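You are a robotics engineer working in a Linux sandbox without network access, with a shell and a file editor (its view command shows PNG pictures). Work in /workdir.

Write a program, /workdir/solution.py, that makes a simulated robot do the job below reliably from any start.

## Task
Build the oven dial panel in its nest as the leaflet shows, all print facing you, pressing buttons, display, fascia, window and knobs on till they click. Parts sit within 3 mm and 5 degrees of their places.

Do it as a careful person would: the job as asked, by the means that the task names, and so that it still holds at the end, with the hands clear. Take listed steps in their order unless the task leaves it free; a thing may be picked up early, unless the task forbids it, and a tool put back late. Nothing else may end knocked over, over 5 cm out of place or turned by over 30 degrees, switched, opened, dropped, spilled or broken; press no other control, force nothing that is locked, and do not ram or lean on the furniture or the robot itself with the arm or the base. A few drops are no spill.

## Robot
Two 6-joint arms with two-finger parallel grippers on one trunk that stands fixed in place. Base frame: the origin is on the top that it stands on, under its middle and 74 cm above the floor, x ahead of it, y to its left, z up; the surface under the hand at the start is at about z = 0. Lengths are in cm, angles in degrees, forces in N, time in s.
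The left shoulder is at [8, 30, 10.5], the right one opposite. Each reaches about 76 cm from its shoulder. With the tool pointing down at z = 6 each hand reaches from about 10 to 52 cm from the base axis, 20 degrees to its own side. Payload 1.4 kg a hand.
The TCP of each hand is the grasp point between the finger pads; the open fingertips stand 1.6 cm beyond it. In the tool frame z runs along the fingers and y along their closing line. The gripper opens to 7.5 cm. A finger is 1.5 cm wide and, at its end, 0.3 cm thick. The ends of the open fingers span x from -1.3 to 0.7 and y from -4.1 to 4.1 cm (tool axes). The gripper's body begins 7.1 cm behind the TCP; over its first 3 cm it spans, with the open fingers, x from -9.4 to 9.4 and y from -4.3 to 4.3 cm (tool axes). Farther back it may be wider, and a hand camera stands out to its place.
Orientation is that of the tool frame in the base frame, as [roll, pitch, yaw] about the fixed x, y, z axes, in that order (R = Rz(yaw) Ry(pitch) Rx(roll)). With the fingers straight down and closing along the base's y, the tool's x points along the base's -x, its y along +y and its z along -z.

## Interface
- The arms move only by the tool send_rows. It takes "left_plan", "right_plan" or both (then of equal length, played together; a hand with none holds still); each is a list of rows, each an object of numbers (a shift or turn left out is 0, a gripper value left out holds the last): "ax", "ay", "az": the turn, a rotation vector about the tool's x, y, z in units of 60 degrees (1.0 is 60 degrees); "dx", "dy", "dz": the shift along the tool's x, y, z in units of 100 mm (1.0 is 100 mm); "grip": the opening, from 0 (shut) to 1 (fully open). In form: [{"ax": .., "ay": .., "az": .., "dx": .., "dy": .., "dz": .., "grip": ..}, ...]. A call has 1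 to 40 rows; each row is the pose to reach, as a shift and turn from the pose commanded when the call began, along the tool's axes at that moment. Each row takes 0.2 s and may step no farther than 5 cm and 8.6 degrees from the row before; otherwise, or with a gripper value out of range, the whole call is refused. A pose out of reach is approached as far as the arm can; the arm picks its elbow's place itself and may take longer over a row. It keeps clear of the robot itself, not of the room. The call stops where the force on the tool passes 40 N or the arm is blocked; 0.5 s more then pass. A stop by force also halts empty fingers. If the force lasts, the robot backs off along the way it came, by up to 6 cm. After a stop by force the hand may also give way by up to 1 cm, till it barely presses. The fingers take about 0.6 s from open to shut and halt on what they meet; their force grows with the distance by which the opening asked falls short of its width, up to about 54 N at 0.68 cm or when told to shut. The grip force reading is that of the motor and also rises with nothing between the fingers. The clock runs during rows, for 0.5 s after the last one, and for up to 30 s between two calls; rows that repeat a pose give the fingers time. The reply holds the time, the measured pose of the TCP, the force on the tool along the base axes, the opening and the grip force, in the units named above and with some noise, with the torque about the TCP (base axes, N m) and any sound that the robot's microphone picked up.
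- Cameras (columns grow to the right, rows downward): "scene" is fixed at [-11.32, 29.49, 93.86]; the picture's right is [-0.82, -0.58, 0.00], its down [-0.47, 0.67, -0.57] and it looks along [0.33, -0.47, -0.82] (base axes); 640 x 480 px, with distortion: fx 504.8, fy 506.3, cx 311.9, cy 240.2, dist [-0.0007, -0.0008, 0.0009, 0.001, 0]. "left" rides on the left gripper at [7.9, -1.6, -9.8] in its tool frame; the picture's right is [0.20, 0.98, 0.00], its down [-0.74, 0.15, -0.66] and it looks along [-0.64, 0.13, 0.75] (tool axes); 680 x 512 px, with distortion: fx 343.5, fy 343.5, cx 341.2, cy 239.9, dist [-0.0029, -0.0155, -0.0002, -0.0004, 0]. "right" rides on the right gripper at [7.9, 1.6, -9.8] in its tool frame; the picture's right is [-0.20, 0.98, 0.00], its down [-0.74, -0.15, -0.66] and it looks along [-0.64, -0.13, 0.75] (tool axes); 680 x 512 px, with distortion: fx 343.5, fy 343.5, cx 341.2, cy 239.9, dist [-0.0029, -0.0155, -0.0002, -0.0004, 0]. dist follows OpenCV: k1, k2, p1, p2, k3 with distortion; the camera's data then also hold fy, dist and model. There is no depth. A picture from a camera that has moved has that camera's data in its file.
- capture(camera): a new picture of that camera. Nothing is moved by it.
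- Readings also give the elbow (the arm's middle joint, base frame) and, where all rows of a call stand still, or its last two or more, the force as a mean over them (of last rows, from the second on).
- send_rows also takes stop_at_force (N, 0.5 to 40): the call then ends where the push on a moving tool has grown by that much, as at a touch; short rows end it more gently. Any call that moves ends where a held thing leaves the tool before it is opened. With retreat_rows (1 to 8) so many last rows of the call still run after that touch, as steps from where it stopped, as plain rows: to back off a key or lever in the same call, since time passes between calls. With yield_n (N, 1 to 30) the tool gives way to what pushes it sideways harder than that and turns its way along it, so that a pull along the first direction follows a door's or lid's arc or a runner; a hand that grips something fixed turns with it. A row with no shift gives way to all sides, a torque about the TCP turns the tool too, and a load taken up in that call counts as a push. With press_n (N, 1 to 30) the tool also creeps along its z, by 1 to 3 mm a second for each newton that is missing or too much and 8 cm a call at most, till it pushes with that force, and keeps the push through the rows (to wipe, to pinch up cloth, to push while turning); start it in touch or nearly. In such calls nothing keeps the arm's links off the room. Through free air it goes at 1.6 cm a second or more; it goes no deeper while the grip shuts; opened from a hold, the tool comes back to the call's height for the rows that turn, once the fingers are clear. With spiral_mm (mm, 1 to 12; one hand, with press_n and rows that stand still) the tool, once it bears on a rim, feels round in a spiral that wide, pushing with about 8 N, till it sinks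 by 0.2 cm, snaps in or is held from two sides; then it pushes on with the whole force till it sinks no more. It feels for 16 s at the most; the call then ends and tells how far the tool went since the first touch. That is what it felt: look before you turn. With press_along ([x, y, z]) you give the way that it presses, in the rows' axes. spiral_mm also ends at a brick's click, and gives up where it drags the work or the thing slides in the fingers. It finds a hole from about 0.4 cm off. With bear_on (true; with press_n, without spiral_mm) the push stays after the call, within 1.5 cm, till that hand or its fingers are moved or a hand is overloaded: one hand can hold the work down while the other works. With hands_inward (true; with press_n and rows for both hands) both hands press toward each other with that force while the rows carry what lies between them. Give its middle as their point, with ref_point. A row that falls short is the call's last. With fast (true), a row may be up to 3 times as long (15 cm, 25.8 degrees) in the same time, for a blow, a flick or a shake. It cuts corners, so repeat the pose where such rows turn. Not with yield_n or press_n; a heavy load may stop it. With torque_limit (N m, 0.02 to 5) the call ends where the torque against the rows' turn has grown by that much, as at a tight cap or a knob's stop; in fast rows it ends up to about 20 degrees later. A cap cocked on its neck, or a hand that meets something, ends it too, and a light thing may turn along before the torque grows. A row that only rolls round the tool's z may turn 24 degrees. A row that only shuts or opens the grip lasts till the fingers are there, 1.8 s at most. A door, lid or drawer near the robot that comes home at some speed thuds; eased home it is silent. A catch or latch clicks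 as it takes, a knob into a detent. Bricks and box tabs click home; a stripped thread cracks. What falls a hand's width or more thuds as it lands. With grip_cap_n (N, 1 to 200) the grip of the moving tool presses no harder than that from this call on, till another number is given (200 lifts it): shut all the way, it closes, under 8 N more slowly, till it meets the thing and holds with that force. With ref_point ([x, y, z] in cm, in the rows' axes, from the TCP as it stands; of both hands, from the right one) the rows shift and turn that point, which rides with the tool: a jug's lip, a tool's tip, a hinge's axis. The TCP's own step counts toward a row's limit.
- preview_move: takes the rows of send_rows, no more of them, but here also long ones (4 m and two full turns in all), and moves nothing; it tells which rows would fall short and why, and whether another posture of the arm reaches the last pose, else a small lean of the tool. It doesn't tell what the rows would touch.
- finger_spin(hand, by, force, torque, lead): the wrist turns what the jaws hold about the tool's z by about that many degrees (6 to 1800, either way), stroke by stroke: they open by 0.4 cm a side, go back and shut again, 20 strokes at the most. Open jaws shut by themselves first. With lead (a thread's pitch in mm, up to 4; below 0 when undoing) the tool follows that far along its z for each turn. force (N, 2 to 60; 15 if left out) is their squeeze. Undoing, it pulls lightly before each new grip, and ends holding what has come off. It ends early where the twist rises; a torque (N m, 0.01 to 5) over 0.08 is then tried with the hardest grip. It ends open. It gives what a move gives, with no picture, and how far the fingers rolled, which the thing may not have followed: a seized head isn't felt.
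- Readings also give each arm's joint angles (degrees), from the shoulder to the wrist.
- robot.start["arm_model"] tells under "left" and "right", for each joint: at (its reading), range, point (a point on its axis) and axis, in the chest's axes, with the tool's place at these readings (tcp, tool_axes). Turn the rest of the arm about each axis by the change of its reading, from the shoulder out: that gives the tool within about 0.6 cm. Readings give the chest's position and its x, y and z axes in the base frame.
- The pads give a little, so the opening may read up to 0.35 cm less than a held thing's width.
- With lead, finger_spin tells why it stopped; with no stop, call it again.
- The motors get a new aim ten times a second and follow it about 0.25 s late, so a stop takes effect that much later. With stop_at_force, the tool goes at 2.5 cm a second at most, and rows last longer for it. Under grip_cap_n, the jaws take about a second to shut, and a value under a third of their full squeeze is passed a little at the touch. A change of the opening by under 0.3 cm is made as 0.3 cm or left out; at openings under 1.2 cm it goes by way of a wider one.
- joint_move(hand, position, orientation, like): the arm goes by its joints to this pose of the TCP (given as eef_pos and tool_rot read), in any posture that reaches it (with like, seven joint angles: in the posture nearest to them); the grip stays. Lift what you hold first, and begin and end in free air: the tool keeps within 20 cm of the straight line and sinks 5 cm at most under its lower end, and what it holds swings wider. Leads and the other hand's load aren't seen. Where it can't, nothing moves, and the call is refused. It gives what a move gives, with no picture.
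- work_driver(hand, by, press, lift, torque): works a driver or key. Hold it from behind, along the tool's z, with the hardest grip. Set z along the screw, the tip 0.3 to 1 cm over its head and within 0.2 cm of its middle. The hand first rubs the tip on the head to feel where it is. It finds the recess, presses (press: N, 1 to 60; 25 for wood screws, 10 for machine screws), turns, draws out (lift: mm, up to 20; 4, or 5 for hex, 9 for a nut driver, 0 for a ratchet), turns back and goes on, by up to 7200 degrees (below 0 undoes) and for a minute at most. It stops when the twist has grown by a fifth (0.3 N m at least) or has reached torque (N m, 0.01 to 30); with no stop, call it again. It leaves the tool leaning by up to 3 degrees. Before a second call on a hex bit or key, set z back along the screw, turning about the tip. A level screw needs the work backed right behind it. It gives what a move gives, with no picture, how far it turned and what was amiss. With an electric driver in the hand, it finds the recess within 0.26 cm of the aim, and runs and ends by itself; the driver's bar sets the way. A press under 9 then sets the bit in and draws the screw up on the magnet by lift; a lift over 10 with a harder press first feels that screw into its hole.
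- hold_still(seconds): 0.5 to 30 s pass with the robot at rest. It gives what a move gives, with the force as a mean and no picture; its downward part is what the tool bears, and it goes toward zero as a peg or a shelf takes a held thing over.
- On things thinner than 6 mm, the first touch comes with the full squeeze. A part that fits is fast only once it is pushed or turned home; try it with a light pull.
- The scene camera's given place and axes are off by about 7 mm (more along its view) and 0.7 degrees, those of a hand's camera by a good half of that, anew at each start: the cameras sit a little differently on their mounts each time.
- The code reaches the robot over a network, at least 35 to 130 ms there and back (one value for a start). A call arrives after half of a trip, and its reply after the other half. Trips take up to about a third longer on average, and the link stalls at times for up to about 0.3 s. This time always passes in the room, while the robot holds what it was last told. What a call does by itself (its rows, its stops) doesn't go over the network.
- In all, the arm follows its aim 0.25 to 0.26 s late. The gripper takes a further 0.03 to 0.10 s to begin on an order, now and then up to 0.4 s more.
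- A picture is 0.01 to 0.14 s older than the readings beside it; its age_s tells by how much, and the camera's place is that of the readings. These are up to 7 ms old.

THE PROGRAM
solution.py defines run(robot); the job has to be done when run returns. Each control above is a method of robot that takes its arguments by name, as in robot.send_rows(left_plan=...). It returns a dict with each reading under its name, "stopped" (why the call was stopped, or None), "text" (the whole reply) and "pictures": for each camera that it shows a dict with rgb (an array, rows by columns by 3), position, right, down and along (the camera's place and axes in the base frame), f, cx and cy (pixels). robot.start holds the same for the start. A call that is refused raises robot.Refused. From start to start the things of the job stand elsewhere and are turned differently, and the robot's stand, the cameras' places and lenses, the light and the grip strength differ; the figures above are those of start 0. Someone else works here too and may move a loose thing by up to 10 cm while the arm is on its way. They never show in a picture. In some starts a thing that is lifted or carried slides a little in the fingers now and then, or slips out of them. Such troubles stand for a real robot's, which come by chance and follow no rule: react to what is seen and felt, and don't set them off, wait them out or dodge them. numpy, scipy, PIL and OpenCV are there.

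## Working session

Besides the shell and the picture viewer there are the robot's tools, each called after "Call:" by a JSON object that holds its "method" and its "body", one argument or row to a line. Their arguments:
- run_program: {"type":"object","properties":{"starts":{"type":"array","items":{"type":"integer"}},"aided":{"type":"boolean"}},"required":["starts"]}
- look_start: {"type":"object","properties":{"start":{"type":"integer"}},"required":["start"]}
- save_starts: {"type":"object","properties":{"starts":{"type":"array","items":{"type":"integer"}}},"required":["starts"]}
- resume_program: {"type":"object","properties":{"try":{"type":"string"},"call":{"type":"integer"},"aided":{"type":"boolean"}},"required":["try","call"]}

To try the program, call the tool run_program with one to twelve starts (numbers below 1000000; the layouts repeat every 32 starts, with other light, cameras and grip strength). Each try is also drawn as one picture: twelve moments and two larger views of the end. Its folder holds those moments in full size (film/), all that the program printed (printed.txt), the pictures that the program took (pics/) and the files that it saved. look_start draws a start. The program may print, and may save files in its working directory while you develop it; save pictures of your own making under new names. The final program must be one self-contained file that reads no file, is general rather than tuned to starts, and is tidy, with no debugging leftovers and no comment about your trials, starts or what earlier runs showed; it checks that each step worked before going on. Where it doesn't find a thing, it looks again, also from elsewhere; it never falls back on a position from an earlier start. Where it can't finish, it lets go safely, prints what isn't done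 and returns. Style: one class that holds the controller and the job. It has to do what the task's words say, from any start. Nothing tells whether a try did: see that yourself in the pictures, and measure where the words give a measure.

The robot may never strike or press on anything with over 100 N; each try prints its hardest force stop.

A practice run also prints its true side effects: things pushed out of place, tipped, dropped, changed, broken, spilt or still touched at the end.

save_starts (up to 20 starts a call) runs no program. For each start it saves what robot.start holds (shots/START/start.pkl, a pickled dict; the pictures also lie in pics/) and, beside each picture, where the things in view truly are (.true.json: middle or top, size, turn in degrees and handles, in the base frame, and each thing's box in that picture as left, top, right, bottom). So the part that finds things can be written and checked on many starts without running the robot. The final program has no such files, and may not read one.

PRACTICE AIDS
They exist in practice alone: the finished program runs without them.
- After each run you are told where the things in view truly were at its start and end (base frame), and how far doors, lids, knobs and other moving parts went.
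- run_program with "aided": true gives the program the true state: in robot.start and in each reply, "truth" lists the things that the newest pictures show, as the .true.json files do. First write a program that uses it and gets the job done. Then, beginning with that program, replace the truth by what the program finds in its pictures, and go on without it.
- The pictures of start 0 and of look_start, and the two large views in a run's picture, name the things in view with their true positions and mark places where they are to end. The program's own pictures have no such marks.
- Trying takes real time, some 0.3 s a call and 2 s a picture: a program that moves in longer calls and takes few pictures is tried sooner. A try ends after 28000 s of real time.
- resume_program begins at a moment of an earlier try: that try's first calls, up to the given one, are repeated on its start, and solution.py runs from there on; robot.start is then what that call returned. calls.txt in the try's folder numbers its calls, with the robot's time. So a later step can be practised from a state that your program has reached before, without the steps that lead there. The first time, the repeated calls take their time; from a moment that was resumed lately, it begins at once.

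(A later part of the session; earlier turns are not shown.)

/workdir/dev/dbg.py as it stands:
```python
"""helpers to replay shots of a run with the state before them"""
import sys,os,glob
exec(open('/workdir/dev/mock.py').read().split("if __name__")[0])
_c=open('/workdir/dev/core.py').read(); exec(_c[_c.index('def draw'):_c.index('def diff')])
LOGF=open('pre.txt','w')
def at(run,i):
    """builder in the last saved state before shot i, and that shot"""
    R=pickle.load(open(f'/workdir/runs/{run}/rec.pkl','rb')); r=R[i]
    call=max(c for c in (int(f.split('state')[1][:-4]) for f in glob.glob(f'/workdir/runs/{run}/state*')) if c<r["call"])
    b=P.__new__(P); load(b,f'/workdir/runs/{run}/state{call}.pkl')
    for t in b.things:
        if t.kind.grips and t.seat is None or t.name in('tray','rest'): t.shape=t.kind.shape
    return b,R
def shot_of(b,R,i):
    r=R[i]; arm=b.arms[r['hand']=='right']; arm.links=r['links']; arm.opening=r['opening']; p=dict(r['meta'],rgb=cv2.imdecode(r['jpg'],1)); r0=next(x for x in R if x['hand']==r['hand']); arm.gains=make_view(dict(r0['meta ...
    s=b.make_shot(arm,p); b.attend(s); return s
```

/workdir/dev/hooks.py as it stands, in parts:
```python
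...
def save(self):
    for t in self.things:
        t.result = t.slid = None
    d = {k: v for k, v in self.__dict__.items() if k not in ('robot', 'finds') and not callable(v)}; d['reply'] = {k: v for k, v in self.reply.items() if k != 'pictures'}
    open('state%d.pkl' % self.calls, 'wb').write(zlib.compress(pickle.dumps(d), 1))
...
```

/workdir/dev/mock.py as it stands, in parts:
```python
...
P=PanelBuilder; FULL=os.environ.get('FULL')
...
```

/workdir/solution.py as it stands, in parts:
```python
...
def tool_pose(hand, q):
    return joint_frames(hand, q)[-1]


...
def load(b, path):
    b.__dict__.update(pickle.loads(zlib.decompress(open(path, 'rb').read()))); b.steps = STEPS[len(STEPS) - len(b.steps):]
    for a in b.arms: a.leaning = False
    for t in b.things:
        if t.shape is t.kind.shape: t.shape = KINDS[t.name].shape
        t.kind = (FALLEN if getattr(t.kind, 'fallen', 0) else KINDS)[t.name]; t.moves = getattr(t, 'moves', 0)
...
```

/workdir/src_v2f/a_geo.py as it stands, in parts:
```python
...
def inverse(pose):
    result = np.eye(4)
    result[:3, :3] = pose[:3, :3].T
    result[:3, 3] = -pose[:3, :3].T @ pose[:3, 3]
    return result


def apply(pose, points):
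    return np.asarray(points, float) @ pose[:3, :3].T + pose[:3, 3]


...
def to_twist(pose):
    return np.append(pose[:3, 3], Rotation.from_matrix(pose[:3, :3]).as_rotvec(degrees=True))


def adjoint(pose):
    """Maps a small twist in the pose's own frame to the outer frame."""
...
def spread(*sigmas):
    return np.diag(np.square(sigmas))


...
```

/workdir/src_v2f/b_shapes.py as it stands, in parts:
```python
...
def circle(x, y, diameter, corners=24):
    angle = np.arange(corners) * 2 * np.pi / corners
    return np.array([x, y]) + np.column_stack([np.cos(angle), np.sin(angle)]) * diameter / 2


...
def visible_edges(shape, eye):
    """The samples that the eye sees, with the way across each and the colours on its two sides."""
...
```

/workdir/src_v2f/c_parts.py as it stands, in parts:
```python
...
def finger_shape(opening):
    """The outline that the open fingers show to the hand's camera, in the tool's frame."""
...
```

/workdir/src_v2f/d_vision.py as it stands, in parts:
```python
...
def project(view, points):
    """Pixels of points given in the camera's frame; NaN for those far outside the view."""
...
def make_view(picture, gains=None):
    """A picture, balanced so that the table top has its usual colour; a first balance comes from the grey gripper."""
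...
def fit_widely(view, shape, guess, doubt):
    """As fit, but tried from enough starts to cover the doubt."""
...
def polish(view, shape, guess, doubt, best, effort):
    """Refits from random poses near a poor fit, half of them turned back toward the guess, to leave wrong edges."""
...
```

```bash
cd /workdir; grep -v "mount" runs/035_start149/log.txt | cut -c1-175 | head -36; L=runs/035_start146/log.txt; n=$(grep -n "straight move" $L | head -1 | cut -d: -f1); sed -n "$((n-9)),$((n+8))p" $L | cut -c1-170
```

```text
SURVEY call 0 shot 0
  leaflet 52.6,-25.6,-87 c136 s0; tray 19.4,-59.0,-85 c76 s84; rest 41.2,8.9,-87 c65 s74; plate 14.9,-4.6,-93 c65 s79; fascia 36.9,-61.8,116 c81 s82; board 37.7,4.3,-95 c59 s7
STEP plate [0. 0. 0.] call 26 clock 82.6 real 327 cpu 49
  take plate [14.86 -4.57 -0.01] right tilt 0 w 5.8  cost 0.0 q [ 74.  16. 115.  50.   0.  14.] call 26
      #11 nest s0.80 n40 True moved [-0.62  0.4  -0.09  0.28  0.58  0.33]
      #11 accept plate s0.79 n178 [15.65 -4.51  0.01] yaw -93.4 lean 0.0 
      #12 nest s0.76 n21 True moved [-0.02  0.05  0.03  0.05  0.07  0.01]
      #12 plate s0.76 n171 True moved [ 0.02  0.02  0.06 -0.2   0.08 -0.02]
    settle 1 calls [-0.07 -0.04  0.04] [-0.51 -0.11  0.07]
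HITCH the fingers met something over the plate call 33 shot 13 in build>advance>take
SURVEY call 33 shot 13
  leaflet 52.6,-25.6,-87 c136 s0; tray 19.2,-59.0,-85 c75 s81; rest 41.3,8.7,-87 c66 s74; plate 14.9,-4.4,-94 c1036 s66; fascia 36.9,-61.8,116 c80 s83; board 37.8,4.3,-95 c55 
STEP plate [0. 0. 0.] call 85 clock 241.2 real 553 cpu 109
  take plate [14.93 -4.4  -0.03] right tilt 0 w 5.8  cost 0.6 q [ 75.  16. 116.  49.  -3.  12.] call 85
      #35 nest s0.81 n40 True moved [-0.14  0.23  0.16  0.33  0.13  0.22]
      #35 accept plate s0.78 n178 [15.73 -4.48  0.01] yaw -93.5 lean 0.3 FALLEN
      #36 nest s0.74 n23 True moved [-0.06 -0.01 -0.06 -0.04  0.09  0.05]
      #36 plate s0.78 n175 True moved [ 0.04 -0.08  0.11 -0.82 -0.03 -0.1 ]
    settle 0 calls [0.03 0.09 0.29] [ 0.08 -0.42  0.15]
HITCH the fingers met something over the plate call 91 shot 37 in build>advance>take
SURVEY call 91 shot 37
  leaflet 52.6,-25.6,-87 c136 s0; tray 19.9,-59.0,-85 c76 s83; rest 41.3,8.7,-87 c66 s74; plate 15.0,-4.4,-94 c1118 s68; fascia 36.9,-61.7,115 c79 s82; board 37.8,4.3,-95 c57 
STEP plate [0. 0. 0.] call 143 clock 418.0 real 782 cpu 174
  take plate [14.97 -4.41 -0.02] right tilt 0 w 5.8  cost 0.6 q [ 75.  16. 116.  49.  -3.  12.] call 143
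      #59 nest s0.79 n42 True moved [-0.11  0.21  0.17  0.29  0.1   0.2 ]
      #59 accept plate s0.78 n177 [15.73 -4.48  0.01] yaw -93.4 lean 0.4 FALLEN
      #60 nest s0.76 n24 True moved [-0.01 -0.   -0.01 -0.03  0.02  0.03]
      #60 plate s0.78 n175 True moved [ 0.03 -0.07  0.1  -0.76 -0.06 -0.1 ]
    settle 0 calls [-0.02 -0.07  0.17] [-0.33 -0.2   0.17]
HITCH the fingers met something over the plate call 149 shot 61 in build>advance>take
SURVEY call 149 shot 61
  leaflet 52.6,-25.6,-87 c136 s0; tray 20.0,-59.0,-85 c74 s78; rest 41.3,8.7,-87 c65 s73; plate 14.9,-4.4,-94 c854 s59; fascia 36.8,-61.9,115 c79 s83; board 37.8,4.2,-95 c56 s
STEP plate [0. 0. 0.] call 201 clock 594.9 real 986 cpu 233
  take plate [14.94 -4.42 -0.02] right tilt 0 w 5.8  cost 0.6 q [ 75.  16. 116.  49.  -3.  12.] call 201
      #83 nest s0.80 n38 True moved [-0.08  0.18  0.21  0.28  0.07  0.21]
      #83 accept plate s0.78 n177 [15.74 -4.49  0.01] yaw -93.4 lean 0.4 FALLEN
      #89 nest s0.86 n173 True moved [-0.01 -0.06  0.02 -0.12  0.04 -0.03]
      #89 white s0.91 n39 True moved [-0.   -0.   -0.02  0.07 -0.02 -0.  ]
    settle 0 calls [0.1  0.02 0.1 ] [ 0.2  -0.4  -0.12]
    settle 0 calls [-0.05  0.01 -0.08] [0.12 0.12 0.09]
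    taken: w 1.24 off [ 0.05  0.    0.07  0.   -0.09  0.  ]
  seat white q [-31.  29.  88.  78.  -9.  29.] call 388
      #90 held white s0.56 n6 | s0.72 n13 SLID [ -0.38   0.01  -0.03  -0.   -14.06  -0.01] w 1.24
      #90 nest s0.82 n433 True moved [-0.11 -0.47  0.13 -0.86  0.22 -0.1 ]
      #90 board s0.74 n553 True moved [-0.    0.05 -0.03  0.15  0.22  0.  ]
HITCH a straight move is out of reach call 391 shot 91 in build>advance>seat>insert>glide
SURVEY call 391 shot 91
  set down at [25.62 35.58  1.8 ] 30 lean 0 q [ 21.  29. 104.  78.  -5.   6.]
      #91 held white s0.74 n13 | s0.84 n10 vs taken [ 0.02 -0.01 -0.    0.07  0.68  0.  ] w 1.24
      stage 0.40 [-0.04 -0.09  0.4 ] F [0.9, -0.4, 1.5]
      stage -0.10 [-0.04 -0.1   0.09] F [1.4, 0.6, 4.8]
    lower: left 0.09 [-0.04 -0.1   0.09] [ 0.11  0.04 -0.13] F [1.4, 0.6, 4.8]
    eased [-24.98  -3.12  -3.26] F [0.0, 0.2, -1.5]
  leaflet 57.0,19.1,-87 c161 s0; tray 28.9,-18.1,-92 c63 s87; rest 40.6,48.9,-91 c63 s93; fascia 46.5,-22.7,-80 c75 s80; window 44.4,44.4,-91 c80 s92; display 38.5,32.6,1
```

```bash
cd /workdir/dev; export OMP_NUM_THREADS=1; python rv.py 035_start149 "11:plate;12:plate" 1.0; python - <<'E'
import pickle, numpy as np, glob
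exec(open('/workdir/solution.py').read().split('# ---------------------------------------------------------------- DEV HOOKS')[0])
np.set_printoptions(precision=2, suppress=True, linewidth=200)
C=pickle.load(open('/workdir/runs/035_start149/ctl.pkl','rb')); n=0
for i,c in enumerate(C):
    if c[1]=='glide' and n<7:
        n+=1; print(c[1],c[6],'from',c[2],'cmd-to',c[4]-c[5],'tcp',tool_pose(c[0],c[2])[:3,3],'->',tool_pose(c[0],c[5])[:3,3])
E
cd ..; for r in 029_start117 020_start85; do grep -A9 -m1 "take plate" runs/$r/log.txt | cut -c1-140; done; grep -n "mount" runs/035_start149/log.txt
```

```text
glide 5 from [ 73.2   12.48 110.2   57.42   0.39  13.9 ] cmd-to [-0.43  0.66  0.62 -0.69  0.24  0.5 ] tcp [14.78 -4.18  4.07] -> [15.43 -3.89  2.36]
glide 4 from [ 72.07  15.44 111.17  54.1    0.33  15.03] cmd-to [-0.16  1.57  2.53 -3.74 -0.39 -0.01] tcp [15.53 -3.94  2.17] -> [15.55 -3.85  1.76]
glide 11 from [ 71.54  15.77 111.67  53.06   1.42  15.67] cmd-to [-0.14 -0.96 -0.24  0.18 -0.11  0.24] tcp [15.55 -3.85  1.76] -> [15.64 -3.84  6.76]
glide 5 from [ 74.97  12.52 111.37  56.19  -2.06  11.63] cmd-to [-0.3   0.71 -0.22 -0.7   0.14  0.35] tcp [14.45 -4.25  3.61] -> [15.65 -3.79  2.44]
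glide 5 from [ 71.51  15.12 110.79  54.31   1.18  15.59] cmd-to [-0.23  1.87  2.09 -3.08  0.07  0.04] tcp [15.65 -3.79  2.44] -> [15.62 -3.78  1.75]
glide 11 from [ 71.25  15.66 111.76  52.74   1.72  15.56] cmd-to [-0.18 -0.83 -0.32  0.22  0.01  0.37] tcp [15.62 -3.78  1.75] -> [15.69 -3.89  6.72]
glide 5 from [ 75.06  12.78 110.98  56.81  -2.16  11.85] cmd-to [-0.25  0.5   0.72 -0.97  0.17  0.32] tcp [14.44 -4.31  3.68] -> [15.62 -3.99  2.32]
  take plate [14.33 -4.57 -0.01] right tilt 0 w 5.8  cost 0.0 q [ 73.  13. 115.  53.   1.  14.] call 26
      #11 nest s0.72 n50 True moved [-0.19 -0.13 -0.29 -0.39  0.31  0.07]
      #11 accept plate s0.77 n177 [14.81 -4.49  0.01] yaw -94.0 lean 0.0 
      #12 nest s0.80 n30 True moved [-0.05 -0.06 -0.08 -0.07  0.06  0.04]
      #12 plate s0.79 n180 True moved [-0.01  0.03 -0.03 -0.11  0.2  -0.03]
    settle 0 calls [-0.02 -0.09  0.3 ] [-0.29 -0.24  0.36]
    settle 1 calls [-0.03 -0.04  0.07] [ 0.05  0.22 -0.17]
    taken: w 5.71 off [ 0.1  -0.   -0.09 -0.   -0.31  0.  ]
  seat plate q [ 21.  -1. 128.  54.   2.  70.] call 35
      #13 held plate s0.80 n151 | s0.81 n151 vs taken [0.02 0.   0.09 0.07 0.16 0.12] w 5.71
  take plate [14.22 -4.5  -0.02] right tilt 0 w 5.8 cost 0.0 q [ 73.  12. 116.  52.   1.  14.] call 26
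      #11 nest s0.72 n46 True moved [-0.26 -0.19 -0.21 -0.35  0.39  0.21]
      #11 accept plate s0.62 n144 [14.55 -3.7  -0.04] yaw -94.2 lean 0.0
      #12 nest s0.75 n14 None moved [-0.1   0.03 -0.01  0.06  0.17  0.01]
      #12 plate s0.58 n133 True moved [-0.07  0.01 -0.05 -0.01  0.07  0.09]
    settle 1 calls [0.03 0.13 0.06] [ 0.66 -0.29  0.04]
    settle 8 calls [0.04 0.15 0.56] [-0.42  0.24  0.34]
    taken: w 5.73 off [ 0.09 -0.   -0.5   0.    0.76  0.  ]
  seat plate q [ 21.  -1. 129.  53.  -0.  69.] call 43
      #13 held plate s0.51 n101 | s0.69 n129 SLID [ 0.65 -0.05  0.49  0.14  1.8  -0.48] w 5.73
1:mount s0.93
2:mount s0.40
```

View /workdir/view/a.png

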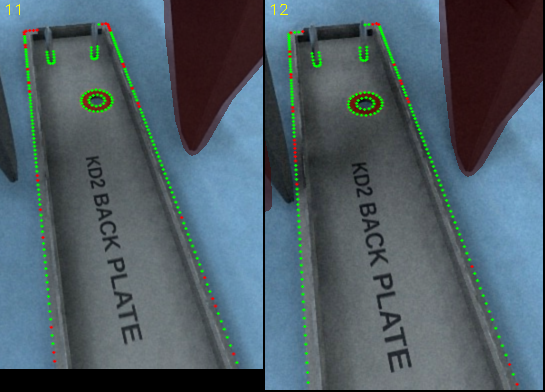

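```bash
cd /workdir; cat runs/0{28,29,31,34,35}_*/log.txt | grep "^mount" | sort | uniq -c | awk '{printf "%s:%s ",$3,$1}'; echo; ls runs/035_start149/pics | head -4; sed -n '/^def fit(/,/^def spot/p' src/d_vision.py | head -110; grep -n "def cover_gripper" -A16 src/d_vision.py
```

```text
s0.40:1 s0.69:2 s0.71:3 s0.72:2 s0.75:1 s0.76:1 s0.77:2 s0.78:4 s0.79:5 s0.80:1 s0.81:3 s0.82:2 s0.83:3 s0.85:3 s0.86:1 s0.87:4 s0.88:11 s0.89:8 s0.90:4 s0.91:5 s0.92:4 s0.93:6 s0.94:3 s0.95:2 s0.96:1 s0.97:14 
000_left.json
000_left.png
000_right.json
000_right.png
def fit(view, shape, guess, doubt, reaches=(10, 5, 3), start=None):
    """The shape's pose in the camera's frame, from a guess and its covariance `doubt`.

    The result also holds what the picture tells of the pose, and the share and number of samples that lie on an edge.
    """
    pose, prior = guess if start is None else start, np.linalg.inv(doubt)
    for reach in reaches:
        seen = visible_edges(shape, inverse(pose)[:3, 3])
        found = find_edges(view, seen, pose, reach) if len(seen.index) else None
        if found is None:
            return Record(pose=guess, samples=0, share=0.0, count=0.0, merit=0.0, information=np.zeros((6, 6)))
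        for width in reach * np.array([0.8, 0.6, 0.45, 0.35, 0.3]):
            gaps, weights = match(view, found, pose, width)
            slope = slopes(view, found, pose)
            weighted = slope.T * weights / max(1.0, width / 2) ** 2
            information = weighted @ slope
            pull = weighted @ gaps - prior @ to_twist(inverse(guess) @ pose)
            pose = pose @ to_pose(np.linalg.solve(information + prior, pull))
    # Long edges fit anywhere along their length, so the samples that fix that place have half the say.
    weights, lengthwise = match(view, found, pose, 1.6)[1], slope[:, 0] ** 2
    lengthwise += 4 * np.mean(np.sum(slope[:, :2] ** 2, 1)) / len(slope)
    share = np.sqrt(weights.mean() * np.average(weights, weights=lengthwise))
    return Record(pose=pose, information=information, samples=len(weights), share=share, count=share * len(weights),
                  merit=share ** 2 * len(weights), found=found)


def fit_widely(view, shape, guess, doubt):
    """As fit, but tried from enough starts to cover the doubt."""
    points = visible_edges(shape, inverse(guess)[:3, 3]).points
    pixels = project(view, apply(guess, points))
    shown = sample(view.free, pixels[None], cv2.INTER_NEAREST)[0] > 0 if len(points) else []
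    if np.sum(shown) < 4:
        return fit(view, shape, guess, doubt)
    root = np.linalg.cholesky(doubt)
    moves = [(project(view, apply(guess @ to_pose(0.01 * twist), points)) - pixels)[shown].ravel() for twist in root.T]
    ways, sizes, _ = np.linalg.svd(np.nan_to_num(moves) / (0.01 * np.sqrt(np.sum(shown))), full_matrices=False)
    steps = [np.arange(-n, n + 1) * 14 / max(size, 1.0)
             for size, most in zip(sizes, (4, 3, 1)) for n in [min(most, int(size / 6))]]
    starts = [guess @ to_pose(root @ ways[:, :3] @ step) for step in product(*steps)]
    if len(starts) > 3:
        starts = [guess, *sorted(starts, key=lambda start: -fit(view, shape, guess, doubt, (10,), start).merit)[:3]]
    reaches = (12, 6, 3) if sizes[0] > 2.5 else (7, 4, 3)
    return max((fit(view, shape, guess, doubt, reaches, start) for start in starts), key=lambda f: f.merit)


def polish(view, shape, guess, doubt, best, effort):
    """Refits from random poses near a poor fit, half of them turned back toward the guess, to leave wrong edges."""
    chance, prior = np.random.default_rng(0), np.linalg.inv(doubt)
    for tries, (pixels, back) in enumerate(cycle(product((3, 6, 12), (0, 1)))):
        if best.share < 0.2 or tries >= effort * (0.8 - best.share):
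            return best
        slope = slopes(view, best.found, best.pose)
        leverage = slope.T @ slope / len(slope)
        if pixels < 3 * np.sqrt(np.trace(leverage @ doubt)):
            twist = np.linalg.cholesky(np.linalg.inv(prior + 3 * leverage / pixels ** 2)) @ chance.normal(size=6)
            twist[2:] += back * chance.uniform() * to_twist(inverse(best.pose) @ guess)[2:]
            other = fit(view, shape, guess, doubt, (pixels + 1, 3), best.pose @ to_pose(twist))
            best = other if other.merit > 1.04 * best.merit else best


def fit_well(view, shape, guess, doubt):
    return polish(view, shape, guess, doubt, fit_widely(view, shape, guess, doubt), 80)


def box_corners(kind, margin=0.0):
    x, y = kind.length / 2 + margin, kind.width / 2 + margin
    return np.array(list(product((-x, x), (-y, y), (kind.low, kind.high))))


def likeness(tones, colours):
    """How near tones come to one of the colours; hue counts more than saturation."""
    best = 0.0
    for light, *chroma in tone(colours):
        (red, blue), strength = unit(np.add(chroma, 1e-4)), np.hypot(*chroma)
        scales = [[1 / 0.15, 0, 0], np.divide([0, red, blue], 0.16 + 0.17 * strength), np.divide([0, -blue, red], 0.16)]
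        gaps = (tones - np.float32([light, *chroma])) @ np.float32(scales).T
        best = np.maximum(best, np.exp(-0.5 * np.sum(gaps ** 2, -1)))
    return best


def spot(view, camera, kind, free):
240:def cover_gripper(view, hand, mount, opening, margin=3):
241-    """Marks the pixels that the gripper fills; `mount` is the camera's pose in the tool's frame."""
242-    near = 1 if hand == "left" else -1
243-    pieces = [(FINGER, 1), (FINGER, -1), (FINGER_END, 1), (FINGER_END, -1), (CARRIAGES[0], near),
244-              (CARRIAGES[1], -near)]
245-    for points, side in pieces:
246-        cover(view, view.free, apply(inverse(mount), (points + [0, opening / 2, 0]) * [1, side, 1]), margin)
247-    cover(view, view.free, apply(inverse(mount), BODY), margin)
248-
```

Call:
{"method": "save_starts", "body": {
  "starts": [149]
}}

```text
shots/149: start.pkl, pics/000_scene.true.json, pics/000_right.true.json, pics/000_left.true.json
```

```bash
cd /workdir/dev; export OMP_NUM_THREADS=1 OPENBLAS_NUM_THREADS=1; cat > /tmp/t3.py <<'E'
exec(open('/workdir/dev/dbg.py').read())
import json
from PIL import Image
def pic(d,h):
    m=json.load(open(f'{d}/pics/000_{h}.json')); m['rgb']=np.array(Image.open(f'{d}/pics/000_{h}.png').convert('RGB')); return m
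S=pickle.load(open('/workdir/shots/149/start.pkl','rb')); b=P(Record(start=S)); arm=b.arms[1]; ims=[]
for p in (S['pictures']['right'],):
    guess=inverse(arm.given_mount); lever=adjoint(arm.given_mount); D=lever@spread(0.22,0.22,0.42,0.3,0.3,0.3)@lever.T; v=make_view(p,arm.gains); sh=finger_shape(arm.opening)
    for f in (fit_widely,fit_well,lambda *a:polish(*a,fit_widely(*a),400)):
        t=time.time(); r=f(v,sh,guess,D); print(r.share,r.samples,to_twist(guess@inverse(r.pose)),time.time()-t)
        im=p['rgb'].copy()
        for x,y in project(v,apply(r.pose,visible_edges(sh,inverse(r.pose)[:3,3]).points)): cv2.circle(im,(int(x),int(y)),1,(255,0,0),-1)
        ims.append(im)
Image.fromarray(np.hstack([ims[0],ims[-1]])).save('/workdir/view/a.png')
E
python /tmp/t3.py
```

```text
0.4038618791315729 192 [-0.6  -0.37  0.87  0.19 -0.09 -0.02] 0.045990943908691406
0.7344276306843511 192 [-0.14 -0.27 -0.99  0.02 -0.19  0.06] 0.14252090454101562
0.7344276306843511 192 [-0.14 -0.27 -0.99  0.02 -0.19  0.06] 0.15660452842712402
```

View /workdir/view/a.png

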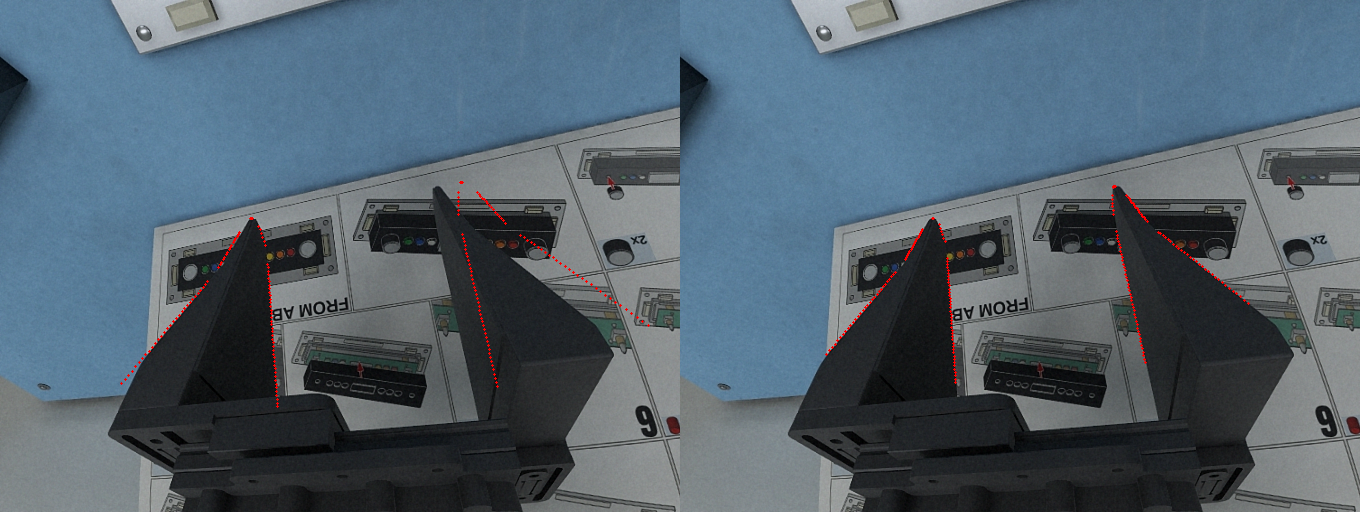

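```bash
cd /workdir && grep -n "def " src/e_map.py && cat /tmp/t3.py
```

```text
31:def sag(q):
36:def cheapest(options):
51:    def __init__(self, robot):
64:    def make_arm(self, hand, first):
80:    def mishap(thing, what):
87:    def known(self, *but):
90:    def loose(self, *but):
94:    def frames(arm, links):
99:    def tool(self, arm, links=None):
103:    def links_for(arm, pose, margin=3.0):
111:    def camera(self, shot):
115:    def make_shot(arm, picture):
123:    def find_mount(arm, picture):
133:    def attend(self, shot):
143:    def relation(self, arm, links, thing):
151:    def expect(self, shot, thing):
156:    def learn(self, expected, result):
170:    def put(self, thing, pose, doubt, base=None):
177:    def loosen(self, thing, doubt):
180:    def view_for(self, shot, thing):
188:    def measure(self, shot, thing):
208:    def lookalikes(kind, anyhow):
217:    def seek(self, shot, thing, pose, wide, effort, anyhow=False):
234:        def appeal(result):
244:    def ground(self, x, y):
251:    def accept(self, shot, thing, result):
270:    def spots(self, shots, kind):
281:    def trust(self, thing, pose):
285:    def likenesses(self, thing, shots, wary):
304:    def agreements(self, thing, shots):
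322:    def find(self, thing, shots, wary=False):
339:    def find_leaflet(self, thing, shots):
exec(open('/workdir/dev/dbg.py').read())
import json
from PIL import Image
def pic(d,h):
    m=json.load(open(f'{d}/pics/000_{h}.json')); m['rgb']=np.array(Image.open(f'{d}/pics/000_{h}.png').convert('RGB')); return m
S=pickle.load(open('/workdir/shots/149/start.pkl','rb')); b=P(Record(start=S)); arm=b.arms[1]; ims=[]
for p in (S['pictures']['right'],):
    guess=inverse(arm.given_mount); lever=adjoint(arm.given_mount); D=lever@spread(0.22,0.22,0.42,0.3,0.3,0.3)@lever.T; v=make_view(p,arm.gains); sh=finger_shape(arm.opening)
    for f in (fit_widely,fit_well,lambda *a:polish(*a,fit_widely(*a),400)):
        t=time.time(); r=f(v,sh,guess,D); print(r.share,r.samples,to_twist(guess@inverse(r.pose)),time.time()-t)
        im=p['rgb'].copy()
        for x,y in project(v,apply(r.pose,visible_edges(sh,inverse(r.pose)[:3,3]).points)): cv2.circle(im,(int(x),int(y)),1,(255,0,0),-1)
        ims.append(im)
Image.fromarray(np.hstack([ims[0],ims[-1]])).save('/workdir/view/a.png')
```

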